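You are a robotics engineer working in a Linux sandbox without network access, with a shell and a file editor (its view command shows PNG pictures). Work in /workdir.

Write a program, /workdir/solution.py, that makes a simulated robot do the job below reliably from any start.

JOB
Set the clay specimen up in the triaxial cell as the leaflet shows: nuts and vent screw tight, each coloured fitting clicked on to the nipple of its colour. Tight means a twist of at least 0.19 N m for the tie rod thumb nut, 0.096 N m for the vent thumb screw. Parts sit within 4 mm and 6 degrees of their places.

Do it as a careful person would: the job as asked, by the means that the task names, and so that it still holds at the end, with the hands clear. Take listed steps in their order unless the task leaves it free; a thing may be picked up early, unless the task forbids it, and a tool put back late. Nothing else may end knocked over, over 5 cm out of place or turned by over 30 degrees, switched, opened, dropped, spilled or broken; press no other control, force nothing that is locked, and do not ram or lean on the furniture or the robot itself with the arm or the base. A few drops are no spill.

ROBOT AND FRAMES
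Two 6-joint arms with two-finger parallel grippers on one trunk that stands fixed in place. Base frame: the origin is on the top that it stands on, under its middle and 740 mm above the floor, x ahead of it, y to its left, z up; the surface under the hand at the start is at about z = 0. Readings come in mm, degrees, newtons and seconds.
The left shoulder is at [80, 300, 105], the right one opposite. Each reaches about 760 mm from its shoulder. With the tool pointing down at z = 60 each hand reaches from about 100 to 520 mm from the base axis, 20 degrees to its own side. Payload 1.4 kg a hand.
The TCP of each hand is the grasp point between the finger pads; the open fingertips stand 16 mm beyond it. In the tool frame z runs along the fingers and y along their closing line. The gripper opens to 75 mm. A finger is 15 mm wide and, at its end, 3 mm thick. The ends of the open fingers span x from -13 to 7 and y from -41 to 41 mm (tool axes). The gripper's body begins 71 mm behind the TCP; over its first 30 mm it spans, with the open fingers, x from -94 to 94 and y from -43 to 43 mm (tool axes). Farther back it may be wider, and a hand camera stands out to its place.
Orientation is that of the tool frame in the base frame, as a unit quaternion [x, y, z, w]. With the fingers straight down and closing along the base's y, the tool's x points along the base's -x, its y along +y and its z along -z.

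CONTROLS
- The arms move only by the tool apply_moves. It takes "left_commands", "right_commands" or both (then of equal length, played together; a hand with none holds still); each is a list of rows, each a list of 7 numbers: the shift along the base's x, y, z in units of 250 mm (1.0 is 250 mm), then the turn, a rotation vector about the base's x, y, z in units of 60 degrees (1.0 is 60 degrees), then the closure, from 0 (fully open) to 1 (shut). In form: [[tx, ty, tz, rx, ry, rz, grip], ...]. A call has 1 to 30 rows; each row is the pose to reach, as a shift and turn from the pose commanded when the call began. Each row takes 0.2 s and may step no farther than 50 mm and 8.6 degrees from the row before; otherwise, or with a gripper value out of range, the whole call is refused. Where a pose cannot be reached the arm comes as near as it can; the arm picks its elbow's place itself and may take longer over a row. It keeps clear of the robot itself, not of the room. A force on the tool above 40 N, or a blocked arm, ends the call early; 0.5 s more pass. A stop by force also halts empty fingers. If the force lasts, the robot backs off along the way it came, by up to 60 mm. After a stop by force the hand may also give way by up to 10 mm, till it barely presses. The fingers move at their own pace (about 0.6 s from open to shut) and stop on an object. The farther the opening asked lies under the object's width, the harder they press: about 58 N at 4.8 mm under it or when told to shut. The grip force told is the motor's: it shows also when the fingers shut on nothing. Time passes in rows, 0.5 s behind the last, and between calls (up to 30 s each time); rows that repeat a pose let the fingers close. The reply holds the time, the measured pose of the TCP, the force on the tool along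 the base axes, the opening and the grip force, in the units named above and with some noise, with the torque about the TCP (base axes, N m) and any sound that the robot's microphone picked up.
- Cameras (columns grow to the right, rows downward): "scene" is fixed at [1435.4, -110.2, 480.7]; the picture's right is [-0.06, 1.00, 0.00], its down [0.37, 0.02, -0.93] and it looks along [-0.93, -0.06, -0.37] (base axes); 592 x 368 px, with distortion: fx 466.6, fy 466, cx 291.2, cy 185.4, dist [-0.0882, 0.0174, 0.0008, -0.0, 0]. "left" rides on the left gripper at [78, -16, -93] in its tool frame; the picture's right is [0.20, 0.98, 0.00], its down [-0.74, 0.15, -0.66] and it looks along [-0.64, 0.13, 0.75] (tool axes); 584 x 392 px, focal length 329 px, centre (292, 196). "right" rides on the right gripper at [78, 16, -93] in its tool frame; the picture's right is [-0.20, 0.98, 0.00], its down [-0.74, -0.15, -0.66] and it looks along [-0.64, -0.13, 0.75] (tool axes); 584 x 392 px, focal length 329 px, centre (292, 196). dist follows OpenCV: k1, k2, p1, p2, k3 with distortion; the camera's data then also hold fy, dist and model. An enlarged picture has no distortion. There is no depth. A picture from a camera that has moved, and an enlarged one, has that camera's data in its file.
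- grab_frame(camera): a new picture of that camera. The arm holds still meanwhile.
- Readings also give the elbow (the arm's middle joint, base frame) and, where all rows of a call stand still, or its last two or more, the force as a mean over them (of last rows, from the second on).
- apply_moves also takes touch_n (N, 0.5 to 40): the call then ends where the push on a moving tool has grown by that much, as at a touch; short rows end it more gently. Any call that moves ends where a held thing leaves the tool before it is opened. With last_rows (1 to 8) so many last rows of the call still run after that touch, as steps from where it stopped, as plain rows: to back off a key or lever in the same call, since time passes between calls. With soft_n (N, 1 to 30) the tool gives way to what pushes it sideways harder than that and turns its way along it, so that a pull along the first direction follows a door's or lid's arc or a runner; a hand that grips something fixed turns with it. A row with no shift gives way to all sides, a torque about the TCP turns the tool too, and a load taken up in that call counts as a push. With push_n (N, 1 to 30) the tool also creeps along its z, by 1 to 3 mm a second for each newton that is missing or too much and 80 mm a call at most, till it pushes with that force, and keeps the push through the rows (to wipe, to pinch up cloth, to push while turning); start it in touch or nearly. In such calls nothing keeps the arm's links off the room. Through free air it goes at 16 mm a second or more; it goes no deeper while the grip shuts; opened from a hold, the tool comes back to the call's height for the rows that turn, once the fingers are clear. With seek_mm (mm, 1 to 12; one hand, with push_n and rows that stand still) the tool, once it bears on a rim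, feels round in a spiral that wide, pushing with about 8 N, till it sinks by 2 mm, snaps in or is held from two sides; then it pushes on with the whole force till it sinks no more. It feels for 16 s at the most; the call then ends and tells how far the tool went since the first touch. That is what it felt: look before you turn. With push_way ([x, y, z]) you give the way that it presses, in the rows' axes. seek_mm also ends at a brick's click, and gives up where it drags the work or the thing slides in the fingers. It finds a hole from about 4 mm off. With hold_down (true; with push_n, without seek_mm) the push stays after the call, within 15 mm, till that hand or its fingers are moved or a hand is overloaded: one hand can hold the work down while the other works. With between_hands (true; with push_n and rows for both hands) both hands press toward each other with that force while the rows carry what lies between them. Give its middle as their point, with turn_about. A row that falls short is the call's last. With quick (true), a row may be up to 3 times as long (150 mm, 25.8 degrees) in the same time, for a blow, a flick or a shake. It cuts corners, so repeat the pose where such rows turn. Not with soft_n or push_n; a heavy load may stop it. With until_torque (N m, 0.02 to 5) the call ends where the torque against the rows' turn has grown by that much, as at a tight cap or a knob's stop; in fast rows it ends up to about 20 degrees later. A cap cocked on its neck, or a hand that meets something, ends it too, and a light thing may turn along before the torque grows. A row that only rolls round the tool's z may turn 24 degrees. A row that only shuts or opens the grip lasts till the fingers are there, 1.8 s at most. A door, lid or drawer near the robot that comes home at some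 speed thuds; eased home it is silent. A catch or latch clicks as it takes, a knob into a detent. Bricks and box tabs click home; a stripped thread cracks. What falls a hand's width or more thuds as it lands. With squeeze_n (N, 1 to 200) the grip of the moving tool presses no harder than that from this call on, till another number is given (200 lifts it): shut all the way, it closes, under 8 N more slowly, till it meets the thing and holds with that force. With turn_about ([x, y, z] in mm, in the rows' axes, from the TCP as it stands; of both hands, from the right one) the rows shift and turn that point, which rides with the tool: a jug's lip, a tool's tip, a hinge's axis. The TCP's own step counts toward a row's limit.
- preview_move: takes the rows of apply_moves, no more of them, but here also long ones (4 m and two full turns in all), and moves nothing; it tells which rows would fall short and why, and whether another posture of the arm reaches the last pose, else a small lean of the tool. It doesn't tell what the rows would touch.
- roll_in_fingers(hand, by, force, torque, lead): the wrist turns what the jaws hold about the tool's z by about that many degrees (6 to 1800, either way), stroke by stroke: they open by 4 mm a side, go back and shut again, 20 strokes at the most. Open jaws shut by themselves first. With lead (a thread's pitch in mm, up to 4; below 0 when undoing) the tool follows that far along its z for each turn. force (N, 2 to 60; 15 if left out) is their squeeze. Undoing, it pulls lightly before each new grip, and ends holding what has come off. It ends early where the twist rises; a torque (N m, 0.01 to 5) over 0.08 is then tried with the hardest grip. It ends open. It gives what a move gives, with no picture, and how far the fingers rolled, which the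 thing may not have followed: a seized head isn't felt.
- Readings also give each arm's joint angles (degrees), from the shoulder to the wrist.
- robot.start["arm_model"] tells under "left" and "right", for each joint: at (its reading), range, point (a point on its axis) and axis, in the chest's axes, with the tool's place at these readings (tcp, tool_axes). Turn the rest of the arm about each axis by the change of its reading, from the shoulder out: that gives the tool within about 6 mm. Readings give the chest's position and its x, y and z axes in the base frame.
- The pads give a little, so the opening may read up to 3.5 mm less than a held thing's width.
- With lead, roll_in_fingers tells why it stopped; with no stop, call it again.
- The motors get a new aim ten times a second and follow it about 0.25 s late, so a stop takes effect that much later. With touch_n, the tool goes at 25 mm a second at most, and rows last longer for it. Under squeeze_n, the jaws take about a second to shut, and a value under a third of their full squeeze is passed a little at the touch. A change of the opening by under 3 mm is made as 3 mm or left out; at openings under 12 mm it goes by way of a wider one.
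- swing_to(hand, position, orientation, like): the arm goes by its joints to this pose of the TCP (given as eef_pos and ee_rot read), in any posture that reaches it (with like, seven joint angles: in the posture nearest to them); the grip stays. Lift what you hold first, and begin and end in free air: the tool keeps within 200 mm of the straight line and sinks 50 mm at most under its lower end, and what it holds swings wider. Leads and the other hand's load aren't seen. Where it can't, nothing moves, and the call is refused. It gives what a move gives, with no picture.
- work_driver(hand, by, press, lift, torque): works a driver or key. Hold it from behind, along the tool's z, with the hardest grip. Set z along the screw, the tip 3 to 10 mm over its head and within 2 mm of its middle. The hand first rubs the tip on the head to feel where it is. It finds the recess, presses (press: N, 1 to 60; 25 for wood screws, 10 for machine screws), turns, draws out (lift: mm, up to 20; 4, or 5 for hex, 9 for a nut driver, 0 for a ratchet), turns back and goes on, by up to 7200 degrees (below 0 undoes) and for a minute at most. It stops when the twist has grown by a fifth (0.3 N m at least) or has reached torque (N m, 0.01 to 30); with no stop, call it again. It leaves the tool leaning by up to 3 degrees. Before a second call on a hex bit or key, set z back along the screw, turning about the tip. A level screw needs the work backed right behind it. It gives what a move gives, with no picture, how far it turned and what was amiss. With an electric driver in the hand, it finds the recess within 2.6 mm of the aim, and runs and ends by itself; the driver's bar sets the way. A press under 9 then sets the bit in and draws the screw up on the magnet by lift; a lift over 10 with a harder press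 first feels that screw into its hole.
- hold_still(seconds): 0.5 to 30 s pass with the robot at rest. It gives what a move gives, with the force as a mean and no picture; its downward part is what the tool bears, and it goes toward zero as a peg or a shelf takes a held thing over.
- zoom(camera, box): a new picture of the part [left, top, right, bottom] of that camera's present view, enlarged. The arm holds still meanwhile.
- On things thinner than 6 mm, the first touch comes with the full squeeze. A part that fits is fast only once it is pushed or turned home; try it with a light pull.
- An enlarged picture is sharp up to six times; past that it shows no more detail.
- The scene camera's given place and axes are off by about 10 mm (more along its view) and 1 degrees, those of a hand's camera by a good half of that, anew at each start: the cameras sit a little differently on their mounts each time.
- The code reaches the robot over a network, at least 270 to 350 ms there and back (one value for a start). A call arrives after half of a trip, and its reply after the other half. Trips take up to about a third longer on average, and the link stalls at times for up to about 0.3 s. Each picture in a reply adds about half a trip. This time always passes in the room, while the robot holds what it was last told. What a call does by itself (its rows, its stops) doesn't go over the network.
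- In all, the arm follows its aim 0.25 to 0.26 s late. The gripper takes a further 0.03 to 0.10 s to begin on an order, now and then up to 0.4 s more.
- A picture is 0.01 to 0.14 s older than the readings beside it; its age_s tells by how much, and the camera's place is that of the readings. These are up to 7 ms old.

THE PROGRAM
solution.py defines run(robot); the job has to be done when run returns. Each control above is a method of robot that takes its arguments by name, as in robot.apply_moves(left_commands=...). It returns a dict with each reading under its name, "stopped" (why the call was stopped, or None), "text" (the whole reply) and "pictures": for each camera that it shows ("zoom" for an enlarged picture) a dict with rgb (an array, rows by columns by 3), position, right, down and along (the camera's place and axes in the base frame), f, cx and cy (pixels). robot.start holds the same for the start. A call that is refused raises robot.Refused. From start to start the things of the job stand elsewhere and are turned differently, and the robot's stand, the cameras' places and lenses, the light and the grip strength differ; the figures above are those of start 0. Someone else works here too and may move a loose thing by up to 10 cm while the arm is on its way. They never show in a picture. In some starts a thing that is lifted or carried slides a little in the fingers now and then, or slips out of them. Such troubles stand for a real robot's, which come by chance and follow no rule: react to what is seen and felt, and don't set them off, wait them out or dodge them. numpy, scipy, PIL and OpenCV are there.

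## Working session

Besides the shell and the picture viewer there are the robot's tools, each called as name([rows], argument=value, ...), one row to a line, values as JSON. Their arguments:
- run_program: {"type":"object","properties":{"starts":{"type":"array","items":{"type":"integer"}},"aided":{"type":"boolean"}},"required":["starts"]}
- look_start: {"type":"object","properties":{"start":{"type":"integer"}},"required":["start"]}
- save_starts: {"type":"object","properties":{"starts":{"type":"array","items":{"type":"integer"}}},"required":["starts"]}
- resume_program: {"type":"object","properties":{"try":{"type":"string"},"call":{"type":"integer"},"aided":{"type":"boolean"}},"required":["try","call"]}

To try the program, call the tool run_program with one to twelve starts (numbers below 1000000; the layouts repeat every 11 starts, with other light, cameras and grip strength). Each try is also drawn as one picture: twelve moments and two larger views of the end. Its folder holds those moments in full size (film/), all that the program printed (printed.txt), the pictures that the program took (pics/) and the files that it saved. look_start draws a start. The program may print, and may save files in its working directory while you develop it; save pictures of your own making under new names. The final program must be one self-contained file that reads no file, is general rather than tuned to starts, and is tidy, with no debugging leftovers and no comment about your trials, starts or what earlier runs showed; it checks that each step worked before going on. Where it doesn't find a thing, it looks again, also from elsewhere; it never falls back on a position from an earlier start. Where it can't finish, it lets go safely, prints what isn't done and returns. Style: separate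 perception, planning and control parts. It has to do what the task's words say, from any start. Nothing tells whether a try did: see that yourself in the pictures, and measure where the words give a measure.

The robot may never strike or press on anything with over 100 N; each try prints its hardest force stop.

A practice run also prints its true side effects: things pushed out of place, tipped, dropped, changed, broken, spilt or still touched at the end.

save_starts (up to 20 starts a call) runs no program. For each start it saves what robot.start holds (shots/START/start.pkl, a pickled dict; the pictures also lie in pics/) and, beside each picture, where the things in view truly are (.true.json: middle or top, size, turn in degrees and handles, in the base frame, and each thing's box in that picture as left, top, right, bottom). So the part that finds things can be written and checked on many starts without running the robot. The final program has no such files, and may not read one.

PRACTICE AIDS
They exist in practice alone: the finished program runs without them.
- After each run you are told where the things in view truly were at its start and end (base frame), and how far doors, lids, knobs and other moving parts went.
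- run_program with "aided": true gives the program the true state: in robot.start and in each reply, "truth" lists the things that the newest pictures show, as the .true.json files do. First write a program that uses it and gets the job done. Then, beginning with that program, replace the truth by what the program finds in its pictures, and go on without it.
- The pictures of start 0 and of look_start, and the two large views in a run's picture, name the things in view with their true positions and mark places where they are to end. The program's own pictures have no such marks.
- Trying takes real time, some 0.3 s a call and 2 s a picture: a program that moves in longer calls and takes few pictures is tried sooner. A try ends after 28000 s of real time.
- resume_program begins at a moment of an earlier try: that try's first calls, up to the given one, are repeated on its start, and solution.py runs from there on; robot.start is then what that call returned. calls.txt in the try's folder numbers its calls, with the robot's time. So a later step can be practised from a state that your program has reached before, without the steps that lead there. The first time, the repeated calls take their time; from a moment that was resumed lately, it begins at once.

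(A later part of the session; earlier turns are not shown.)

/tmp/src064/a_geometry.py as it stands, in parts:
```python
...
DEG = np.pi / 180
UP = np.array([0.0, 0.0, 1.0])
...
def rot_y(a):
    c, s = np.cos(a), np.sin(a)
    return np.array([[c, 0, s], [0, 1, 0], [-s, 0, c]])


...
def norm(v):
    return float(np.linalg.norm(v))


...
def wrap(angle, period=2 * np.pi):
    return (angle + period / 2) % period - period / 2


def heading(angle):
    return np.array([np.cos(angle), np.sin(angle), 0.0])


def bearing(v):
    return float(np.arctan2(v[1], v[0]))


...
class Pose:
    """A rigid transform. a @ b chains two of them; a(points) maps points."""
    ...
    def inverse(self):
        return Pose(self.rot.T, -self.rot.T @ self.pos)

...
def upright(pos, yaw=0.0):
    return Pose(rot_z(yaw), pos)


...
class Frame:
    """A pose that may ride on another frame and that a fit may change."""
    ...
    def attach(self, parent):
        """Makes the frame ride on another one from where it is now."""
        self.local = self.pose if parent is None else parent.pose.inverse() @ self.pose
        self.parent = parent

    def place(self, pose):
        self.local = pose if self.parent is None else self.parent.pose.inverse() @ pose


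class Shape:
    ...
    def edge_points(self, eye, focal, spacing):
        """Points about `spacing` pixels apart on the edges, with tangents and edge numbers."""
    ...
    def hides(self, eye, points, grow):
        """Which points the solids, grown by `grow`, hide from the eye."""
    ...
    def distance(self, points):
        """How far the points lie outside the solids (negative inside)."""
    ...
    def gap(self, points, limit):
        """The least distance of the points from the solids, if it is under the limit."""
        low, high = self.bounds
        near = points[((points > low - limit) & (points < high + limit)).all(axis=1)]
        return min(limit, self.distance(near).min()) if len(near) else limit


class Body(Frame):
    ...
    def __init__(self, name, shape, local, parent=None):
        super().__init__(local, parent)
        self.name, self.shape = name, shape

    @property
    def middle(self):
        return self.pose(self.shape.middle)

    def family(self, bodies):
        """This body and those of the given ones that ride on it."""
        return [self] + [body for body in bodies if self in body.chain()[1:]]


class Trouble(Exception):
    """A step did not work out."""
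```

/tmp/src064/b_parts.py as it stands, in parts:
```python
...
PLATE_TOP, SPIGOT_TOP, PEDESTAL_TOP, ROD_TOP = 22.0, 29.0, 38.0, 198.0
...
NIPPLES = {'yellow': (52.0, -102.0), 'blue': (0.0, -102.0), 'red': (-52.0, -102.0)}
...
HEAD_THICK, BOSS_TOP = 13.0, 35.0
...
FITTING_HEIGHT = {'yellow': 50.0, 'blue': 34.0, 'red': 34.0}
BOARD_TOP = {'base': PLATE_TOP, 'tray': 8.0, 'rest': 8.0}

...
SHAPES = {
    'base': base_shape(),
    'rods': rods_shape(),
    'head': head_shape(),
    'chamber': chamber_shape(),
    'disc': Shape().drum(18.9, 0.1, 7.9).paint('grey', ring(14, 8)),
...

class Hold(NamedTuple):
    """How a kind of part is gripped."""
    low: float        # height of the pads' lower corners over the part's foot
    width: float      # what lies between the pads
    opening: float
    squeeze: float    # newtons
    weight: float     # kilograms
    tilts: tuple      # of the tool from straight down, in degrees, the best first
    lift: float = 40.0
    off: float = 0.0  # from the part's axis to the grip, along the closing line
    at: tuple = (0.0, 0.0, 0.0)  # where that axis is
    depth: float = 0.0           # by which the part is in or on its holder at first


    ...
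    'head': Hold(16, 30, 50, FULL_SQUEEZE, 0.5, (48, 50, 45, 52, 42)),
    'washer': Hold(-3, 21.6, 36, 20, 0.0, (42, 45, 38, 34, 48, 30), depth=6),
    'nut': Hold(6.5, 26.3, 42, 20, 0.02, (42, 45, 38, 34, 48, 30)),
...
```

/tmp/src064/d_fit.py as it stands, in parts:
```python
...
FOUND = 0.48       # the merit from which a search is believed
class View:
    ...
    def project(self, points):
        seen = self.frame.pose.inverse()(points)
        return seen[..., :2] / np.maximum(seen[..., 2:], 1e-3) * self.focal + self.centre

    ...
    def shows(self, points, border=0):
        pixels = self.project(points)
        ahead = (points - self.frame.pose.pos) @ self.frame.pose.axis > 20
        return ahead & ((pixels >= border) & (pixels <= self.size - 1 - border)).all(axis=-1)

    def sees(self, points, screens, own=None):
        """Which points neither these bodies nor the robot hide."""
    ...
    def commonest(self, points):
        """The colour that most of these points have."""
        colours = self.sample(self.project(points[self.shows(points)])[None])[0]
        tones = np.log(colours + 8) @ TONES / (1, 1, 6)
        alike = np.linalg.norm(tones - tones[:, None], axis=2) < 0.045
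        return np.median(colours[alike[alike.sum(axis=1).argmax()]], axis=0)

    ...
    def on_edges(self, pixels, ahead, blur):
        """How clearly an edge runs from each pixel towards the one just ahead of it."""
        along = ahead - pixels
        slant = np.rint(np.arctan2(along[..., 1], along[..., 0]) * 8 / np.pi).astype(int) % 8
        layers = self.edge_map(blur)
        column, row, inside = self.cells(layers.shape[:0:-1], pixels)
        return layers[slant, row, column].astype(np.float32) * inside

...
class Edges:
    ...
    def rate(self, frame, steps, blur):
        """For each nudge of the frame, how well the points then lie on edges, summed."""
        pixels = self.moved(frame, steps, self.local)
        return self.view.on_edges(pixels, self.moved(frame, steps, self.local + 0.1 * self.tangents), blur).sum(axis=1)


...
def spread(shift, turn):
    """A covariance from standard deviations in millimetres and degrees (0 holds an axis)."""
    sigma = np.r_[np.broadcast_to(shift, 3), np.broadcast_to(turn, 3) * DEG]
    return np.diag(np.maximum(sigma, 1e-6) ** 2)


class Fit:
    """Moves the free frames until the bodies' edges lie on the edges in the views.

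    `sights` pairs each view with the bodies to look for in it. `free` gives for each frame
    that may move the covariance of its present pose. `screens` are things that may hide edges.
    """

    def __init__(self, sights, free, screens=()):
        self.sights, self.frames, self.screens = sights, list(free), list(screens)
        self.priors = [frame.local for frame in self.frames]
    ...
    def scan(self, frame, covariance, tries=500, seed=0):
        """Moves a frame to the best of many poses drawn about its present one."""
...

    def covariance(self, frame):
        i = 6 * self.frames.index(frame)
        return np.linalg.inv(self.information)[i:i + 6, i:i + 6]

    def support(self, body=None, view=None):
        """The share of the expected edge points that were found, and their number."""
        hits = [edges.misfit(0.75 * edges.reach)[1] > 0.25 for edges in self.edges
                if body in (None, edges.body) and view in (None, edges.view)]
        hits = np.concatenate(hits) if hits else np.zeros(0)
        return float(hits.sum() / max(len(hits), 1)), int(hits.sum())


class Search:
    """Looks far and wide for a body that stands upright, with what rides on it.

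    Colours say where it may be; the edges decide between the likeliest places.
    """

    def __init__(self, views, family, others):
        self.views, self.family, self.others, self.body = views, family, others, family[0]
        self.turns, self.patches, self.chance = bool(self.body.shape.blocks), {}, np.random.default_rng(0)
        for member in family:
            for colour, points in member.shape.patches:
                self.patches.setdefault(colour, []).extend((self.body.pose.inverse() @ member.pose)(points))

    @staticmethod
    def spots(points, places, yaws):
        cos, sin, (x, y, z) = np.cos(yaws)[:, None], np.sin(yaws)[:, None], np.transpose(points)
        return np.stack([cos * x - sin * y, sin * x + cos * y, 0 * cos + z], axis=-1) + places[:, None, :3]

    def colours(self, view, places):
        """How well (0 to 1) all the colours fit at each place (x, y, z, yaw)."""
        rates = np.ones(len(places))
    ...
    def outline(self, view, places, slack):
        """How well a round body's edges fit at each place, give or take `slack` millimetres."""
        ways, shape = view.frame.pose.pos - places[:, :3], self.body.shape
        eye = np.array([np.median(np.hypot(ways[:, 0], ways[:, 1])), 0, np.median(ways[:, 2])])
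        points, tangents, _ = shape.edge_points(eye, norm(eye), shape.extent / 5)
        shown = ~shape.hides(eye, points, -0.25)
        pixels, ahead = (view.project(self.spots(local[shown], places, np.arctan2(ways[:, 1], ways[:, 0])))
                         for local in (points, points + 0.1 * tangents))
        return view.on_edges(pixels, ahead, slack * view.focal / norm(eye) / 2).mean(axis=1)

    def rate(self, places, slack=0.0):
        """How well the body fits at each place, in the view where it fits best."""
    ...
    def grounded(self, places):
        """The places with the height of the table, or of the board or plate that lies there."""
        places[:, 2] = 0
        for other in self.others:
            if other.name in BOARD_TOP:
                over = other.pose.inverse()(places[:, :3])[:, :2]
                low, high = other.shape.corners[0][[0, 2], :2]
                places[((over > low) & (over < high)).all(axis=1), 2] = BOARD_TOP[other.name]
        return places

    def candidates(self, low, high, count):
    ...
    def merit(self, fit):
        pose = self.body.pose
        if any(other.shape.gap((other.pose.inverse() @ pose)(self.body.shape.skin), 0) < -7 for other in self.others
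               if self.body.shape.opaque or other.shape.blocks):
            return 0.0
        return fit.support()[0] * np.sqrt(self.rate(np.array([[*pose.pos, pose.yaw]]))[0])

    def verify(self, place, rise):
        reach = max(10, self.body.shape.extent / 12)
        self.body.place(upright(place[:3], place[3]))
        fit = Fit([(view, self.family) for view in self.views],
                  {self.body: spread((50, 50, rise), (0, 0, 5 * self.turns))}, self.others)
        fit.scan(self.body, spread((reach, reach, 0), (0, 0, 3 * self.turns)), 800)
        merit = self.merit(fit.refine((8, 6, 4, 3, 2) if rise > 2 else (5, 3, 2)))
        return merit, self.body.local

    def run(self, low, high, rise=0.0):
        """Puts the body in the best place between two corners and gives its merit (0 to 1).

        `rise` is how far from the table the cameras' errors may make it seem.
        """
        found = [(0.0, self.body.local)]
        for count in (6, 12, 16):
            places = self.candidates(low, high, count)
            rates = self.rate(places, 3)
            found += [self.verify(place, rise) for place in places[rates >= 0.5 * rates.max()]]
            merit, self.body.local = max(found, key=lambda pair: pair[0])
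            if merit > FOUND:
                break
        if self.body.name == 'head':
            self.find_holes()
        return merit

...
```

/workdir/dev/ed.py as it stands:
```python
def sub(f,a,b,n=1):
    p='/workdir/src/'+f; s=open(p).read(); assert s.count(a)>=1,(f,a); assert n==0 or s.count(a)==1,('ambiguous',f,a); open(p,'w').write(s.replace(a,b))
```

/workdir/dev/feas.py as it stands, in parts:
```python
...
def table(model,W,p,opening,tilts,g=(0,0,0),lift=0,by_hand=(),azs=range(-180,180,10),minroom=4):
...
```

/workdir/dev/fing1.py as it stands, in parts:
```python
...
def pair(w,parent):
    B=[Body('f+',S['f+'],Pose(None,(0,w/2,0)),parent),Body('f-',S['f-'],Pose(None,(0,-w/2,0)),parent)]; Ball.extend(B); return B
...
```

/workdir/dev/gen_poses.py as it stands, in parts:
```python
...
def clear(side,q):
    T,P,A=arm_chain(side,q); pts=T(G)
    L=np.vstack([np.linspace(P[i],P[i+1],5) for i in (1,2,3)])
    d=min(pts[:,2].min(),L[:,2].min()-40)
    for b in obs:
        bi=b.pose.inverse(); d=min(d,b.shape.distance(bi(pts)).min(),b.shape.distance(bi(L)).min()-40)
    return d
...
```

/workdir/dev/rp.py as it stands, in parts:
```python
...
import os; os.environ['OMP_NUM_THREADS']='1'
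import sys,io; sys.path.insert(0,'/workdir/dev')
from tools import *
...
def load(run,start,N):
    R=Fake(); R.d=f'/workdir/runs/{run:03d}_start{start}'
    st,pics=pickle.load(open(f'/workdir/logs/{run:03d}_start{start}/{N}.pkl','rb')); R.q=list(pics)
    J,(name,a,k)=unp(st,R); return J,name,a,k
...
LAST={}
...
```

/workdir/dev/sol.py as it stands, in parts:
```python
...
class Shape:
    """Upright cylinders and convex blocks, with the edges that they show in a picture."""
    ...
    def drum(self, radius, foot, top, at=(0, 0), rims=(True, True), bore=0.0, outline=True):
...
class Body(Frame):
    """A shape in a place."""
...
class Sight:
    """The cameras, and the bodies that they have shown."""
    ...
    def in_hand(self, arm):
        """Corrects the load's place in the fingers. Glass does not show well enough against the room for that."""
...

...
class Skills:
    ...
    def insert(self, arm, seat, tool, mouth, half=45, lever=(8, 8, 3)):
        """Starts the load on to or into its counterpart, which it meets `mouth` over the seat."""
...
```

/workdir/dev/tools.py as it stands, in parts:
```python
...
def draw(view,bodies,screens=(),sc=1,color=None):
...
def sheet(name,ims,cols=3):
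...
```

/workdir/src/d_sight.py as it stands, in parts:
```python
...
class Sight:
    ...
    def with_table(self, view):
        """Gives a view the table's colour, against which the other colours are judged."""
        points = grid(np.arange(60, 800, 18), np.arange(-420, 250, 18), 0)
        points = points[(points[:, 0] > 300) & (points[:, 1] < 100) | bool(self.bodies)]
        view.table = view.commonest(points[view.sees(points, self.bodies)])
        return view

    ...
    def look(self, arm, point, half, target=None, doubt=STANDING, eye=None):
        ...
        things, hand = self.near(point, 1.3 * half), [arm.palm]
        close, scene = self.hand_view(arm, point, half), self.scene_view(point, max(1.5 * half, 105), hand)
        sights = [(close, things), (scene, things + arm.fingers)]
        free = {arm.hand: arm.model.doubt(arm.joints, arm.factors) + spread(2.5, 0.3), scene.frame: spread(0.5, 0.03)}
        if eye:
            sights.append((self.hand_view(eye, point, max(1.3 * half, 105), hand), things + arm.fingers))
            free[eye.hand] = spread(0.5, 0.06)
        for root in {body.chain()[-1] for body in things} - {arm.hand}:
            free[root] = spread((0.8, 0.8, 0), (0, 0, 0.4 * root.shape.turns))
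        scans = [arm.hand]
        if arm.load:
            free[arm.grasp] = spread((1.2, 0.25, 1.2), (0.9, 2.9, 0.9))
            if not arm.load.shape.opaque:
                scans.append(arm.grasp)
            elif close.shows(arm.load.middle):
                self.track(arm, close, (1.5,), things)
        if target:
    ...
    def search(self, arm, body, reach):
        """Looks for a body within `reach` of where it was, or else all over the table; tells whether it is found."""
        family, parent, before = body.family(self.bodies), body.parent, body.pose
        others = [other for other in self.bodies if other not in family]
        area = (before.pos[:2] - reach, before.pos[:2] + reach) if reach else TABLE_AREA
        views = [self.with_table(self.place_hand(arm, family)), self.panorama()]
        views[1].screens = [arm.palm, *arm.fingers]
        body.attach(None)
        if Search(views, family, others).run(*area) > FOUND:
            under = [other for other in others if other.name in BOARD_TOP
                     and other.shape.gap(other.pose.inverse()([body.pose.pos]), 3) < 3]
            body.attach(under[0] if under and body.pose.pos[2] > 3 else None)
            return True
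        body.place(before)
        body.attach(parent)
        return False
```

```bash
cd /workdir; for d in logs/06[234]_*; do grep -H -B4 -A2 'left the tool' $d/log.txt | cut -c1-190; done; grep -n 'specimen' logs/064_start351/log.txt | head -20 | cut -c1-170
```

```text
logs/062_start221/log.txt-  call634 t1109  right joints allow a turn about the tool's z of: [70.0, -160.0]
logs/062_start221/log.txt-  call635 t1112  right joints allow a turn about the tool's z of: [160.0, -70.0]
logs/062_start221/log.txt-  call636 t1114  right joints allow a turn about the tool's z of: [160.0, -70.0]
logs/062_start221/log.txt-  shut 25.6 miss[0.7 0.7 1.2] F56.9
logs/062_start221/log.txt:  call637 t1118 stopped in row 13 (right hand): the held thing left the tool; the commanded pose is now the measured one right joints allow a turn about the tool's 
logs/062_start221/log.txt:  !!! stopped in row 13 (right hand): the held thing left the tool; the commanded pose is now the measured one tighten_nut>tighten>play 
logs/062_start221/log.txt-## tighten_nut(1,) try1 t1120 c638 real1605
logs/062_start221/log.txt-  arc (34, -18, 66)
--
logs/062_start221/log.txt-  call646 t1132  right joints allow a turn about the tool's z of: [160.0, -70.0]
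logs/062_start221/log.txt-  settle 1.5 
logs/062_start221/log.txt-  call647 t1135  right joints allow a turn about the tool's z of: [160.0, -70.0]
logs/062_start221/log.txt-  shut 25.3 miss[ 0.2  0.1 -2.7] F43.5
logs/062_start221/log.txt:  call648 t1139 stopped in row 13 (right hand): the held thing left the tool; the commanded pose is now the measured one right joints allow a turn about the tool's 
logs/062_start221/log.txt:  !!! stopped in row 13 (right hand): the held thing left the tool; the commanded pose is now the measured one tighten_nut>tighten>play 
logs/062_start221/log.txt-## tighten_nut(1,) try2 t1141 c649 real1635
logs/062_start221/log.txt-  arc (46, -24, 24)
logs/063_start330/log.txt-  at r[ 461.1 -110.7  247.2] miss[-1.3  0.3 -3.2] c1273 w33.1 
logs/063_start330/log.txt-  look#130 c1277 True [0.98] 1s hand[ 2.7 -1.5 -0.4][-0.1  0.1 -0. ] vent screw[-0.2  0.2  0.1]-0E[-0.2 -1.5 -0.2]
logs/063_start330/log.txt-  z 174.25
logs/063_start330/log.txt-  settle 1.2 0.8,-2.1,-1.0 -0.4,0.1,-1.1
logs/063_start330/log.txt:  call1281 t2142 stopped in row 5 (right hand): the held thing left the tool
logs/063_start330/log.txt:  !!! stopped in row 5 (right hand): the held thing left the tool; the commanded pose is now the measured one tighten_vent>run_down>play 
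logs/063_start330/log.txt-  at l[349.7 300.8 299.6] miss[0.6 1.8 2.9] c1283 w74.9 
logs/063_start330/log.txt-## tighten_vent() try1 t2147 c1283 real2630
logs/063_start332/log.txt-  at r[ 423.1 -104.8  251.7] miss[-0.3  2.6  2. ] c1241 w33.3 
logs/063_start332/log.txt-  look#126 c1245 True [0.85] 1s hand[ 1.  -0.8 -1.3][0.4 0.1 0.6] vent screw[-0.2 -0.3 -0. ]0E[-2.8 -0.3 -1.1]
logs/063_start332/log.txt-  z 173.42
logs/063_start332/log.txt-  settle 1.0 0.2,-0.4,-0.9
logs/063_start332/log.txt:  call1248 t2049 stopped in row 7 (right hand): the held thing left the tool
logs/063_start332/log.txt:  !!! stopped in row 7 (right hand): the held thing left the tool; the commanded pose is now the measured one tighten_vent>run_down>play 
logs/063_start332/log.txt-  at l[348.1 301.2 297.6] miss[-1.6  1.7  1.7] c1250 w75.1 
logs/063_start332/log.txt-## tighten_vent() try1 t2055 c1250 real2612
logs/063_start335/log.txt-  at r[ 416.5 -142.2  251.2] miss[-0.9 -0.1  0.3] c1219 w33.2 
logs/063_start335/log.txt-  look#128 c1223 True [0.88] 1s hand[ 0.7  1.3 -0.3][-0.2  0.   0.1] vent screw[-0.5  0.2 -0.1]-0E[-3.2  0.4  0. ]
logs/063_start335/log.txt-  z 174.51
logs/063_start335/log.txt-  settle 0.8 0.2,-0.7,-0.4
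logs/063_start335/log.txt:  call1226 t1994 stopped in row 5 (right hand): the held thing left the tool
logs/063_start335/log.txt:  !!! stopped in row 5 (right hand): the held thing left the tool; the commanded pose is now the measured one tighten_vent>run_down>play 
logs/063_start335/log.txt-  at l[349.  300.8 297.1] miss[-0.9  0.9  1.4] c1228 w75.2 
logs/063_start335/log.txt-## tighten_vent() try1 t1999 c1228 real2623
logs/063_start337/log.txt-  at r[ 395.3 -108.4  251.2] miss[ 0.6 -0.3  0.3] c1200 w33.3 
logs/063_start337/log.txt-  look#129 c1204 True [0.86] 1s hand[ 2.8 -2.8  0.7][0.3 0.4 0.2] vent screw[-0.3  0.3  0. ]-0E[-1.5  1.4  0.2]
logs/063_start337/log.txt-  z 174.67
logs/063_start337/log.txt-  settle 1.0 0.6,-0.4,-0.7
logs/063_start337/log.txt:  call1207 t1952 stopped in row 5 (right hand): the held thing left the tool
logs/063_start337/log.txt:  !!! stopped in row 5 (right hand): the held thing left the tool; the commanded pose is now the measured one tighten_vent>run_down>play 
logs/063_start337/log.txt-  at l[265.5 505.2 299.4] miss[1.1 0.7 3.2] c1209 w75.1 
logs/063_start337/log.txt-## tighten_vent() try1 t1959 c1209 real2460
logs/063_start338/log.txt-  at r[464.4 -71.2 250.5] miss[-0.4  1.8 -0.6] c1353 w33.2 
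logs/063_start338/log.txt-  look#139 c1357 True [0.98] 1s hand[-0.1  1.4 -0.2][-0.1 -0.1  0.1] vent screw[-0.2  0.2  0.3]-0E[-3.1  1.4  0.6]
logs/063_start338/log.txt-  z 175.09
logs/063_start338/log.txt-  settle 1.4 0.1,-0.9,-1.0
logs/063_start338/log.txt:  call1360 t2224 stopped in row 5 (right hand): the held thing left the tool
logs/063_start338/log.txt:  !!! stopped in row 5 (right hand): the held thing left the tool; the commanded pose is now the measured one tighten_vent>run_down>play 
logs/063_start338/log.txt-  at l[350.4 302.2 294.2] miss[-0.4  2.4 -0.4] c1362 w75.0 
logs/063_start338/log.txt-## tighten_vent() try1 t2229 c1362 real2735
logs/063_start339/log.txt-  at r[ 411.5 -108.9  250.9] miss[-0.1  3.1 -0.2] c1265 w33.1 
logs/063_start339/log.txt-  look#134 c1269 True [0.85] 1s hand[ 3.2 -1.9  1.5][-0.3  0.1 -0. ] vent screw[-0.4  0.   0. ]-0E[-1.1  0.6  0.3]
logs/063_start339/log.txt-  z 174.85
logs/063_start339/log.txt-  settle 0.9 0.0,0.2,-0.9
logs/063_start339/log.txt:  call1272 t2155 stopped in row 5 (right hand): the held thing left the tool
logs/063_start339/log.txt:  !!! stopped in row 5 (right hand): the held thing left the tool; the commanded pose is now the measured one tighten_vent>run_down>play 
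logs/063_start339/log.txt-  at l[338.2 375.4 298. ] miss[-2.3  1.1  2. ] c1274 w74.9 
logs/063_start339/log.txt-## tighten_vent() try1 t2161 c1274 real2634
logs/064_start341/log.txt-  settle 1.6 4 0.1,-0.5,-1.5 -0.0,-1.0,-1.9 -0.3,-1.2,-2.0 -0.0,-0.3,-1.6
logs/064_start341/log.txt-  shut 25.5 miss[-0.7  0.1 -1.4] F17.1
logs/064_start341/log.txt-  close_on nut az102 t42 True
logs/064_start341/log.txt-  in_hand#107 c1003  [0.95] 0s grasp[ 0.3 -0.6 -0.3][ 1.9 -0.1 -0. ]
logs/064_start341/log.txt:  call1004 t1595 stopped in row 5 (right hand): the held thing left the tool
logs/064_start341/log.txt-  !!! the nut slipped out of the fingers start_nut>install>put_screw>start_on>go>travel>follow>play>pause>feel_load 
logs/064_start341/log.txt-## start_nut(2,) try1 t1597 c1005 real1702
logs/064_start348/log.txt-  look#19 c228 True [0.99] 0s hand[ 0.7 -0.6  0.5][ 0.   0.3 -0.2] specimen[-0.5  0.2 -0.1]0E[-4.6  1.4 -0.1]
logs/064_start348/log.txt-  settle 0.7 -0.6,1.3,1.2 -0.3,0.9,-0.1 -0.1,0.7,0.0
logs/064_start348/log.txt-  shut 37.4 miss[ 1.2  0.1 -1.2] F5.4
logs/064_start348/log.txt-  close_on specimen az6 t55 True
logs/064_start348/log.txt:  call234 t356 stopped in row 8 (right hand): the held thing left the tool
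logs/064_start348/log.txt-  !!! the specimen slipped out of the fingers park>fetch>line>follow>play>pause>feel_load 
logs/064_start348/log.txt-## park('specimen',) try1 t358 c235 real386
logs/064_start351/log.txt-  settle 0.9 -0.7,-0.5,-0.6 -0.6,-0.4,-2.1 0.0,0.2,-0.8
logs/064_start351/log.txt-  shut 37.8 miss[ 0.3  0.6 -1.1] F6.0
logs/064_start351/log.txt-  close_on specimen az42 t47 True
logs/064_start351/log.txt-  in_hand#39 c416  [0.99] 0s grasp[ 1.5  1.5 -0.2][ 0.4 -0.1 -0. ]
logs/064_start351/log.txt:  call417 t653 stopped in row 5 (right hand): the held thing left the tool
logs/064_start351/log.txt-  !!! the specimen slipped out of the fingers pile>install>put_on_pile>stack>go>travel>follow>play>pause>feel_load 
logs/064_start351/log.txt-## pile('specimen', 46.0) try1 t655 c418 real700
2:  survey#1 c12  [] 10s doubtful [] headE[-5.2 -1.6 -0.5] specimenE[-3.4 -0.9 -0. ] baseE[-3.2 -0.6 -0. ] yellowE[-2.  -0.7 -0. ] redE[-0.5 -0.4 -0. ] blueE[-2.5 -0.  -0
90:## park('specimen',) try0 t326 c211 real402
92:  look#17 c216 True [0.97] 0s hand[-0.8 -0.6  0.5][-0.3 -0.1 -0.3] specimen[0.2 0.1 0.3]-0E[-3.2 -0.8  0.3]
95:  close_on specimen az36 t59 True
102:  released specimen at [481.   69.8   0. ] off[ 1.  -0.2  0. ] t366
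162:## pile('specimen', 46.0) try0 t620 c404 real672
164:  look#38 c409 True [0.85] 1s hand[-0.1 -1.6 -1.1][ 0.  -0.5 -0.3] specimen[-2.1 -2.9 -0.4]0E[-3.1 -1.1 -0.4]
167:  close_on specimen az42 t47 True
170:  !!! the specimen slipped out of the fingers pile>install>put_on_pile>stack>go>travel>follow>play>pause>feel_load 
171:## pile('specimen', 46.0) try1 t655 c418 real700
173:  look#40 c424 False [0.22] 2s hand[0. 0. 0.][0. 0. 0.] specimen[0. 0. 0.]0E[-93.3 -98.9  19. ]
174:  close_on specimen az42 t47 False
176:  search#41 c440 False [0.81] 5s specimen[0. 0. 0.]0E[-93.3 -98.9  19. ]
177:  search#42 c454 False [0.8] 5s specimen[0. 0. 0.]0E[-93.3 -98.9  19. ]
179:  search#43 c469 False [0.8] 5s specimen[0. 0. 0.]0E[-93.3 -98.9  19. ]
180:  search#44 c483 False [0.8] 6s specimen[0. 0. 0.]0E[-93.3 -98.9  19. ]
181:  search#45 c497 False [0.8] 6s specimen[0. 0. 0.]0E[-93.3 -98.9  19. ]
182:  !!! the specimen is not to be seen standing anywhere pile>install>put_on_pile>bring>fetch>find_again 
183:## pile('specimen', 46.0) try2 t730 c497 real796
185:  look#46 c502 False [0.22] 2s hand[0. 0. 0.][0. 0. 0.] specimen[0. 0. 0.]0E[-93.3 -98.9  19. ]
```

```bash
cd /workdir; cat src/e_kin.py | sed -n 1,200p | head -100; grep -n "vent\|nut\|washer" runs/064_start342/printed.txt | head -3; python3 - <<'E'
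import json,glob
f=sorted(glob.glob('/workdir/shots/*/pics/*scene*.true.json'))[0]; print(f)
for t in json.load(open(f)) if isinstance(json.load(open(f)),list) else json.load(open(f))['things']: print({k:v for k,v in t.items() if k not in('box',)})
E
```

```text
# =====================================================================================
# The arms' kinematics (joint angles in degrees, without the unused third reading)
# =====================================================================================
SIDE_SIGN = {'left': -1, 'right': 1}
JOINT_LOW = np.array([-148.0, -88, 2, -88, 2, -118])
JOINT_HIGH = np.array([173.0, 118, 175, 88, 178, 118])
POINTING_DOWN = np.diag([-1.0, 1, -1])
UPPER_ARM, FOREARM, WRIST_DROP = 264.0, np.array([245.0, 0, 60]), 74.0
WRIST_TO_TCP = np.array([-44.0, 0, -166.25])


def arm_root(side):
    return np.array([60.0, -300.0 * SIDE_SIGN[side], 105.0])


def arm_chain(side, joints):
    """The tool's pose, and a point on and the direction of each joint's axis."""
    sign, q = SIDE_SIGN[side], np.asarray(joints) * DEG
    r1 = rot_z(sign * q[0])
    r2 = r1 @ rot_y(q[1])
    r3 = r2 @ rot_y(q[2] - np.pi / 2)
    r4 = r3 @ rot_y(q[3] - np.pi / 2)
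    r5 = r4 @ rot_x(-sign * (q[4] - np.pi / 2))
    r6 = r5 @ rot_z(-sign * q[5])
    shoulder = arm_root(side) + 20 * r1[:, 0]
    elbow = shoulder + UPPER_ARM * r2[:, 2]
    bend = elbow + r3 @ FOREARM
    wrist = bend - WRIST_DROP * r4[:, 2]
    points = np.array([arm_root(side), shoulder, elbow, bend, wrist, wrist])
    axes = np.array([sign * UP, r1[:, 1], r1[:, 1], r1[:, 1], -sign * r4[:, 0], -sign * r5[:, 2]])
    return Pose(r6 @ POINTING_DOWN, wrist + r6 @ WRIST_TO_TCP), points, axes


def tool_pose(side, joints):
    return arm_chain(side, joints)[0]


def levers(side, joints, point=(0, 0, 0)):
    """For each joint, its torque per newton at a point of the tool's frame and per newton metre."""
    tool, points, axes = arm_chain(side, joints)
    return np.c_[np.cross(axes, tool(point) - points) / 1000, axes]


def tool_slopes(side, joints, point=(0, 0, 0)):
    """How a point of the tool's frame shifts and the tool turns for a degree of each joint."""
    return levers(side, joints, point).T * np.repeat((1000, 1), 3)[:, None] * DEG


def solve_joints(side, pose):
    """The joint angles, elbow up, for a pose of the tool; None where it is too far."""
    sign, r6 = SIDE_SIGN[side], pose.rot @ POINTING_DOWN
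    wrist = pose.pos - r6 @ WRIST_TO_TCP - arm_root(side)
    swing = bearing(wrist)
    rest = rot_z(-swing) @ r6
    pitch = np.arctan2(rest[0, 2], rest[2, 2])
    out = np.hypot(wrist[0], wrist[1]) - 20 + WRIST_DROP * np.sin(pitch)
    up = wrist[2] + WRIST_DROP * np.cos(pitch)
    fore = norm(FOREARM)
    cosine = (out ** 2 + up ** 2 - UPPER_ARM ** 2 - fore ** 2) / (2 * UPPER_ARM * fore)
    if abs(cosine) > 1:
        return None
    fold = np.arccos(cosine)
    q2 = np.arctan2(out, up) - np.arctan2(fore * np.sin(fold), UPPER_ARM + fore * cosine)
    q3 = fold + np.arctan2(FOREARM[2], FOREARM[0])
    return np.array([sign * swing, q2, q3, wrap(pitch + np.pi - q2 - q3),
                     np.pi / 2 + sign * np.arcsin(np.clip(rest[1, 2], -1, 1)),
                     -sign * np.arctan2(rest[1, 0], rest[1, 1])]) / DEG


def joint_room(joints):
    return float(min((joints - JOINT_LOW).min(), (JOINT_HIGH - joints).min()))


def aim(azimuth, tilt):
    """The tool turned `tilt` degrees from straight down towards `azimuth`, closing line level.

    The camera is on the side away from the azimuth; a negative tilt brings it on top.
    """
    return rot_z(azimuth * DEG) @ rot_y(-tilt * DEG) @ POINTING_DOWN


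def camera_mount(side):
    """The hand camera's nominal pose in the tool's frame."""
    s = SIDE_SIGN[side]
    along = unit([-0.6428, -0.1315 * s, 0.7547])
    right = unit([-0.2004 * s, 0.9797, 0])
    return Pose(np.c_[right, np.cross(along, right), along], (78.0, 16.0 * s, -93.0))
1:Stopped: there is no free way for the right arm. Not done: starting the vent screw, running the vent screw down, tightening the vent screw, the ram
/workdir/shots/0/pics/000_scene.true.json
{'name': 'triaxial cell base', 'centre': [466.0, -96.0, 99.0], 'size': [160.0, 215.0, 198.0], 'yaw': 136.0, 'tilt': 0, 'foot_top_z': [0.0, 198.0]}
{'name': 'porous disc', 'centre': [789.0, -250.0, 20.0], 'size': [38.0, 38.0, 8.0], 'yaw': 145.0, 'tilt': 0, 'foot_top_z': [16.0, 24.0]}
{'name': 'porous disc', 'centre': [732.0, -209.0, 20.0], 'size': [38.0, 38.0, 8.0], 'yaw': 145.0, 'tilt': 0, 'foot_top_z': [16.0, 24.0]}
{'name': 'triaxial specimen', 'centre': [587.0, -209.0, 38.0], 'size': [38.0, 38.0, 76.0], 'yaw': 117.0, 'tilt': 0, 'foot_top_z': [0.0, 76.0]}
{'name': 'loading pad', 'centre': [675.0, -169.0, 24.0], 'size': [38.0, 38.0, 16.0], 'yaw': 145.0, 'tilt': 0, 'foot_top_z': [16.0, 32.0]}
{'name': 'cell chamber', 'centre': [508.0, -280.0, 71.0], 'size': [90.0, 90.0, 142.0], 'yaw': 135.0, 'tilt': 0, 'foot_top_z': [0.0, 142.0]}
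{'name': 'cell head', 'centre': [676.0, -386.0, 18.0], 'size': [140.0, 140.0, 35.0], 'yaw': 129.0, 'tilt': 0, 'foot_top_z': [0.0, 35.0]}
{'name': 'loading ram', 'centre': [81.0, 65.0, 53.0], 'size': [22.0, 22.0, 90.0], 'yaw': 146.0, 'tilt': 0, 'foot_top_z': [8.0, 98.0]}
{'name': 'tie rod thumb nut', 'centre': [232.0, -38.0, 16.0], 'size': [27.0, 27.0, 16.0], 'yaw': 146.0, 'tilt': 0, 'foot_top_z': [8.0, 24.0]}
{'name': 'tie rod thumb nut', 'centre': [182.0, -4.0, 16.0], 'size': [27.0, 27.0, 16.0], 'yaw': 146.0, 'tilt': 0, 'foot_top_z': [8.0, 24.0]}
{'name': 'tie rod thumb nut', 'centre': [133.0, 30.0, 16.0], 'size': [27.0, 27.0, 16.0], 'yaw': 146.0, 'tilt': 0, 'foot_top_z': [8.0, 24.0]}
{'name': 'vent thumb screw', 'centre': [121.0, 123.0, 35.0], 'size': [20.0, 20.0, 45.0], 'yaw': 146.0, 'tilt': 0, 'foot_top_z': [12.0, 57.0]}
{'name': 'cell line coupler', 'centre': [354.0, 198.0, 17.0], 'size': [21.0, 21.0, 34.0], 'yaw': 131.0, 'tilt': 0, 'foot_top_z': [0.0, 34.0]}
{'name': 'back line coupler', 'centre': [445.0, 121.0, 17.0], 'size': [21.0, 21.0, 34.0], 'yaw': 154.0, 'tilt': 0, 'foot_top_z': [0.0, 34.0]}
{'name': 'pore pressure sensor', 'centre': [304.0, 159.0, 25.0], 'size': [21.0, 21.0, 50.0], 'yaw': 124.0, 'tilt': 0, 'foot_top_z': [0.0, 50.0]}
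{'name': 'leaflet', 'centre': [481.0, -502.0, 133.0], 'size': [420.0, 193.0, 265.0], 'yaw': 136.0, 'tilt': 0, 'foot_top_z': [0.0, 265.0]}
```

```bash
cd /workdir; cat > /tmp/e2.py <<'E'
import sys; sys.path.insert(0,'/workdir/dev')
from ed import sub
sub('a_geometry.py','''        self.name, self.shape = name, shape

    @property
    def middle(self):
        return self.pose(self.shape.middle)
''','''        self.name, self.shape = name, shape
        self.home = Frame(local, parent)  # where it was at first, which counts if that is a holder
        self.lost = False

    @property
    def middle(self):
        return self.pose(self.shape.middle)

    @property
    def tipped(self):
        return self.pose.lean > 60 * DEG

    @property
    def footprint(self):
        """The point under its middle at the height of what it rests on."""
        return np.r_[self.middle[:2], self.pose(self.shape.skin)[:, 2].min()] if self.tipped else self.pose.pos
''')
sub('b_parts.py',"BOARD_TOP = {'base': PLATE_TOP, 'tray': 8.0, 'rest': 8.0}","FLAT_TOP = {'base': PLATE_TOP, 'tray': 8.0, 'rest': 8.0, 'head': HEAD_THICK}")
sub('b_parts.py','''

class Hold(NamedTuple):''','''
# The angles in degrees between its axis and the vertical at which a part that has fallen may come to rest.
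LEANS = {'specimen': (90,), 'pad': (90, 180), 'nut': (90, 180), 'ram': (86.2,), 'vent screw': (79.4, 180),
         **{colour: (90, 180) for colour in NIPPLES}}


def resting(name, lean):
    """A part's pose at such an angle, in an upright frame under its middle."""
    shape, rot = SHAPES[name], rot_y(lean * DEG)
    lowest = min(z * rot[2, 2] - radius * rot[0, 2] for _, _, radius, *ends, _ in shape.drums for z in ends)
    return Pose(rot, (-rot[0, 2] * shape.middle[2], 0, -lowest)) if lean else Pose()


class Hold(NamedTuple):''') if 0 else None
sub('b_parts.py','''

class Hold(NamedTuple):''','''
# The angles in degrees between its axis and the vertical at which a part that has fallen may come to rest.
LEANS = {'specimen': (90,), 'pad': (90, 180), 'nut': (90, 180), 'ram': (86.2,), 'vent screw': (79.4, 180),
         **{colour: (90, 180) for colour in NIPPLES}}


def resting(shape, lean):
    """A part's pose at such an angle, in an upright frame under its middle."""
    if not lean:
        return Pose()
    rot = rot_y(lean * DEG)
    lowest = min(z * rot[2, 2] - radius * rot[0, 2] for _, _, radius, *ends, _ in shape.drums for z in ends)
    return Pose(rot, (-rot[0, 2] * shape.middle[2], 0, -lowest))


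class Hold(NamedTuple):''')
sub('b_parts.py',"(42, 45, 38, 34, 48, 30), depth=6)","(38, 34, 42), depth=6)")
sub('d_fit.py','''        """The colour that most of these points have."""
        colours''','''        """The colour that most of these points have, or None if they are out of view."""
        if not self.shows(points).any():
            return None
        colours''')
sub('d_fit.py','''class Fit:
''','''def level_spread(body, shift, turn):
    """The covariance, in a body's own axes, of its place on a level top and of its turn about the vertical."""
    if not body.tipped:
        return spread(shift, (0, 0, turn * body.shape.turns))
    back = np.kron(np.eye(2), body.pose.rot.T)
    return back @ (spread(shift, (0, 0, 3 * turn * (body.pose.lean < 150 * DEG))) + spread(0.1, 0.3)) @ back.T


class Fit:
''')
sub('d_fit.py','''    def covariance(self, frame):
        i = 6 * self.frames.index(frame)
        return np.linalg.inv(self.information)[i:i + 6, i:i + 6]

''','')
sub('d_fit.py','''    """Looks far and wide for a body that stands upright, with what rides on it.

    Colours say where it may be; the edges decide between the likeliest places.
    """

    def __init__(self, views, family, others):
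        self.views, self.family, self.others, self.body = views, family, others, family[0]
        self.turns, self.patches, self.chance = bool(self.body.shape.blocks), {}, np.random.default_rng(0)
        for member in family:
            for colour, points in member.shape.patches:
                self.patches.setdefault(colour, []).extend((self.body.pose.inverse() @ member.pose)(points))
''','''    """Looks far and wide for a body that rests at a given lean, with what rides on it.

    Colours say where it may be; the edges decide between the likeliest places.
    """

    def __init__(self, views, family, others, lean=0):
        self.views, self.family, self.others, self.body = views, family, others, family[0]
        self.rest, self.turns = resting(self.body.shape, lean), bool(self.body.shape.blocks) or 0 < lean < 180
        self.patches, self.chance = {}, np.random.default_rng(0)
        for member in family:
            for colour, points in member.shape.patches:
                self.patches.setdefault(colour, []).extend((self.rest @ self.body.pose.inverse() @ member.pose)(points))
''')
sub('d_fit.py','''        ways, shape = view.frame.pose.pos - places[:, :3], self.body.shape
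        eye = np.array([np.median(np.hypot(ways[:, 0], ways[:, 1])), 0, np.median(ways[:, 2])])
        points, tangents, _ = shape.edge_points(eye, norm(eye), shape.extent / 5)
        shown = ~shape.hides(eye, points, -0.25)
        pixels, ahead = (view.project(self.spots(local[shown], places, np.arctan2(ways[:, 1], ways[:, 0])))
                         for local in (points, points + 0.1 * tangents))
        return view.on_edges(pixels, ahead, slack * view.focal / norm(eye) / 2).mean(axis=1)
''','''        ways, shape, rates = view.frame.pose.pos - places[:, :3], self.body.shape, np.zeros(len(places))
        far, high = np.median(np.hypot(ways[:, 0], ways[:, 1])), np.median(ways[:, 2])
        facing = np.arctan2(ways[:, 1], ways[:, 0])
        yaws = places[:, 3] if self.turns else facing
        sides = np.rint(wrap(facing - yaws) / (20 * DEG)) * 20 * DEG
        for side in np.unique(sides):
            eye, these = self.rest.inverse()(far * heading(side) + high * UP), sides == side
            points, tangents, _ = shape.edge_points(eye, norm(eye), shape.extent / 5)
            shown = ~shape.hides(eye, points, -0.25)
            pixels, ahead = (view.project(self.spots(self.rest(local[shown]), places[these], yaws[these]))
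                             for local in (points, points + 0.1 * tangents))
            rates[these] = view.on_edges(pixels, ahead, slack * view.focal / norm(eye) / 2).mean(axis=1)
        return rates
''')
sub('d_fit.py','''        """The places with the height of the table, or of the board or plate that lies there."""
        places[:, 2] = 0
        for other in self.others:
            if other.name in BOARD_TOP:
                over = other.pose.inverse()(places[:, :3])[:, :2]
                low, high = other.shape.corners[0][[0, 2], :2]
                places[((over > low) & (over < high)).all(axis=1), 2] = BOARD_TOP[other.name]
        return places
''','''        """The places with the height of the table, or of the highest flat top there."""
        places[:, 2] = 0
        for other in self.others:
            if other.name in FLAT_TOP:
                top = other.pose.pos[2] + FLAT_TOP[other.name]
                over = other.shape.distance(other.pose.inverse()(places[:, :3] * (1, 1, 0) + (top - 1) * UP)) < 0
                places[over, 2] = places[over, 2].clip(top)
        return places
''')
sub('d_fit.py','''        return fit.support()[0] * np.sqrt(self.rate(np.array([[*pose.pos, pose.yaw]]))[0])

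    def verify(self, place, rise):
        reach = max(10, self.body.shape.extent / 12)
        self.body.place(upright(place[:3], place[3]))
        fit = Fit([(view, self.family) for view in self.views],
                  {self.body: spread((50, 50, rise), (0, 0, 5 * self.turns))}, self.others)
        fit.scan(self.body, spread((reach, reach, 0), (0, 0, 3 * self.turns)), 800)
''','''        place = pose @ self.rest.inverse()
        return fit.support()[0] * np.sqrt(self.rate(np.array([[*place.pos, place.yaw]]))[0])

    def verify(self, place, rise, reach=None):
        body, turns = self.body, self.turns
        reach = reach or max(10, body.shape.extent / 12)
        body.place(upright(place[:3], place[3]) @ self.rest)
        fit = Fit([(view, self.family) for view in self.views],
                  {body: level_spread(body, (50, 50, rise), 5 * turns)}, self.others)
        fit.scan(body, level_spread(body, (reach, reach, 0), 3 * turns), 800)
''')
sub('d_fit.py','''    def run(self, low, high, rise=0.0):
        """Puts the body in the best place between two corners and gives its merit (0 to 1).

        `rise` is how far from the table the cameras' errors may make it seem.
        """
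        found = [(0.0, self.body.local)]
''','''    def run(self, low, high, rise=0.0, hints=()):
        """Puts the body in the best place between two corners or in a hinted pose, and gives its merit (0 to 1).

        `rise` is how far from the table the cameras' errors may make it seem.
        """
        found = [(0.0, self.body.local)] + [self.verify((*hint.pos, hint.yaw), 0.5, 2) for hint in hints]
''')
sub('d_sight.py','''        view.table = view.commonest(points[view.sees(points, self.bodies)])
''','''        view.table = view.commonest(points[view.sees(points, self.bodies)])
''') if 0 else None
sub('d_sight.py','''free[root] = spread((0.8, 0.8, 0), (0, 0, 0.4 * root.shape.turns))''','''free[root] = level_spread(root, (0.8, 0.8, 0), 0.4)''')
sub('d_sight.py','''        body.attach(None)
        if Search(views, family, others).run(*area) > FOUND:
            under = [other for other in others if other.name in BOARD_TOP
                     and other.shape.gap(other.pose.inverse()([body.pose.pos]), 3) < 3]
            body.attach(under[0] if under and body.pose.pos[2] > 3 else None)
            return True
        body.place(before)
        body.attach(parent)
        return False
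''','''        views = [view for view in views if view.table is not None]
        hints = [pose for pose in (before, body.home.pose) if pose.lean < 5 * DEG and pose.pos[2] > 3]
        body.attach(None)
        found = [(Search(views, family, others, lean).run(*area, hints=() if lean else hints) - 0.03 * bool(lean), body.pose)
                 for lean in (0, *LEANS.get(body.name, ()))]
        merit, pose = max(found, key=lambda pair: pair[0])
        body.lost = merit <= FOUND
        body.place(before if body.lost else pose)
        body.attach(parent if norm(body.pose.pos - before.pos) < 4 else self.under(body, others))
        return not body.lost

    @staticmethod
    def under(body, others):
        """The board or plate that a body rests on, or None for the table."""
        gaps = {other: other.shape.gap(other.pose.inverse()([body.footprint]), 12) for other in others if other.name in FLAT_TOP}
        nearest = min(gaps, key=gaps.get)
        return nearest if gaps[nearest] < 12 and body.footprint[2] > 3 else None
''')
E
python3 /tmp/e2.py; python3 dev/build.py; grep -n BOARD_TOP src/*; cat > dev/t1.py <<'E'
import sys; sys.path.insert(0,'/workdir/dev')
from rp import *
import time
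def fix(J):
    for b in J.sight.bodies+[x for a in (J.left,J.right) for x in (*a.fingers,a.palm,*a.links)]:
        if not hasattr(b,'home'): b.home=Frame(b.local,b.parent); b.lost=False
run,s=int(sys.argv[1]),int(sys.argv[2]); ims=[]
rn=Search.run; OUT=[]
def r(self,*a,**k):
    t=time.time(); m=rn(self,*a,**k); b=self.body; OUT.append(f'{b.pose.lean/DEG:.0f}:{m:.2f}{b.middle.round()}h{bearing(b.pose.axis)/DEG:.0f} {time.time()-t:.0f}s'); LAST['v']=self.views; return m
Search.run=r
for n in map(int,sys.argv[3:]):
    J,name,a,k=load(run,s,n); fix(J); OUT.clear()
    if name!='search': continue
    ok=J.sight.search(*a,**k); b=a[1]; print(n,b.name,a[2],ok,b.parent and b.parent.name,*OUT)
    for v in LAST['v']:
        im=draw(v,[b],J.sight.bodies,3); p=((v.project(b.middle)+.5)*3).astype(int); im=np.pad(im,((150,150),(150,150),(0,0))); p=np.clip(p,0,np.array(im.shape[1::-1])-300)
        ims.append(im[p[1]:p[1]+300,p[0]:p[0]+300])
sheet('a',ims,4)
E
export OMP_NUM_THREADS=1; grep -h 'search#' logs/064_start341/log.txt | cut -c1-100 | head -8; python3 dev/t1.py 64 341 108 110 112 114
```

```text
  search#108 c1022 True [0.85] 3s nut[-24.1 -78.1   8. ]-121E[ 4.5  0.  -5. ]
  search#110 c1043 False [0.76] 4s nut[ 0.  0. -0.]0E[ 4.5  0.  -5. ]
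  search#111 c1058 False [0.79] 4s nut[ 0.  0. -0.]0E[ 4.5  0.  -5. ]
  search#112 c1073 True [0.81] 2s nut[-4.5 -0.6 -0. ]0E[ 0.  -0.6 -5. ]
  search#114 c1094 True [0.78] 3s nut[1.5 0.1 0. ]0E[ 1.5 -0.5 -5. ]
  search#117 c1120 True [0.77] 3s nut[-0.3 -0.1 -0.9]0E[ 2.4 -0.8 -5. ]
  search#119 c1141 True [0.75] 3s nut[-0.1  0.3 -0. ]-0E[ 2.3 -0.5 -5. ]
  search#121 c1162 False [0.78] 3s nut[-0.  0. -0.]0E[ 3.8 -0.2 -4.5]
108 nut 130 True tray 0:0.52[212. -36.  19.]h136 2s 90:0.81[225. -36.  21.]h3 1s 180:0.51[201. -35.  13.]h158 0s
110 nut 130 True tray 0:0.44[228. -33.  18.]h48 2s 90:0.80[224. -36.  21.]h2 1s 180:0.53[225. -36.  13.]h133 0s
112 nut 170 True tray 0:0.50[221. -37.  19.]h-8 2s 90:0.76[224. -36.  21.]h3 1s 180:0.53[214. -37.  13.]h-23 0s
114 nut 130 True tray 0:0.51[223. -36.  19.]h57 2s 90:0.79[224. -36.  21.]h0 1s 180:0.54[225. -35.  13.]h90 0s
```

View /workdir/v/a.png

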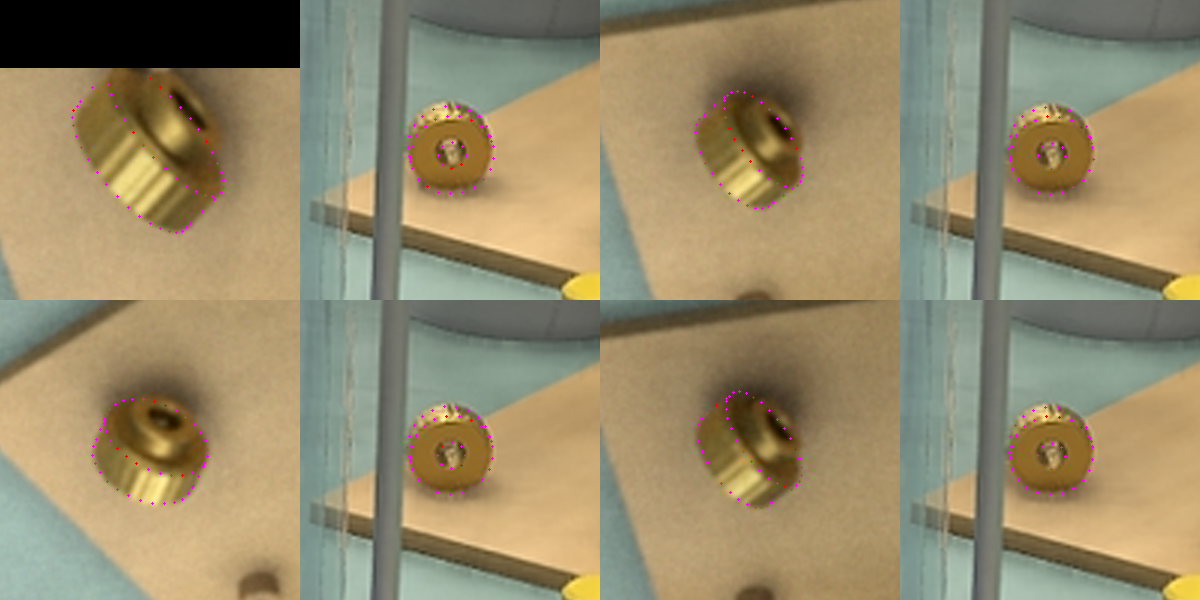

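```bash
cd /workdir; export OMP_NUM_THREADS=1; grep -A4 'close_on nut.*True' logs/064_start343/log.txt | grep -o 'in_hand#[0-9]*' | head -3;  grep -A4 'close_on vent.*True' logs/064_start343/log.txt | grep -o 'in_hand#[0-9]*' | head; cat > dev/t2.py <<'E'
import sys; sys.path.insert(0,'/workdir/dev')
from rp import *
tk=Sight.track; V=[]
def track(arm,view,*a):
    V.append(view); return tk(arm,view,*a)
Sight.track=staticmethod(track)
import re
ims=[]
for s in (343,345):
  L=open(f'/workdir/logs/064_start{s}/log.txt').read()
  for nm,extra in (('nut',Shape().drum(7,0,6.1)),('vent',Shape().drum(3,0,8))):
    n=int(re.search(r'close_on %s[^\n]*True\n  in_hand#(\d+)'%nm,L)[1])
    J,name,a,k=load(64,s,n); arm=a[0]; J.sight.in_hand(arm)
    b=Body('x',extra,Pose(),arm.load)
    ims.append(draw(V[-1],[arm.load,b],[],1))
sheet('a',ims,2)
E
python3 dev/t2.py
```

```text
in_hand#82
in_hand#94
in_hand#106
in_hand#125
```

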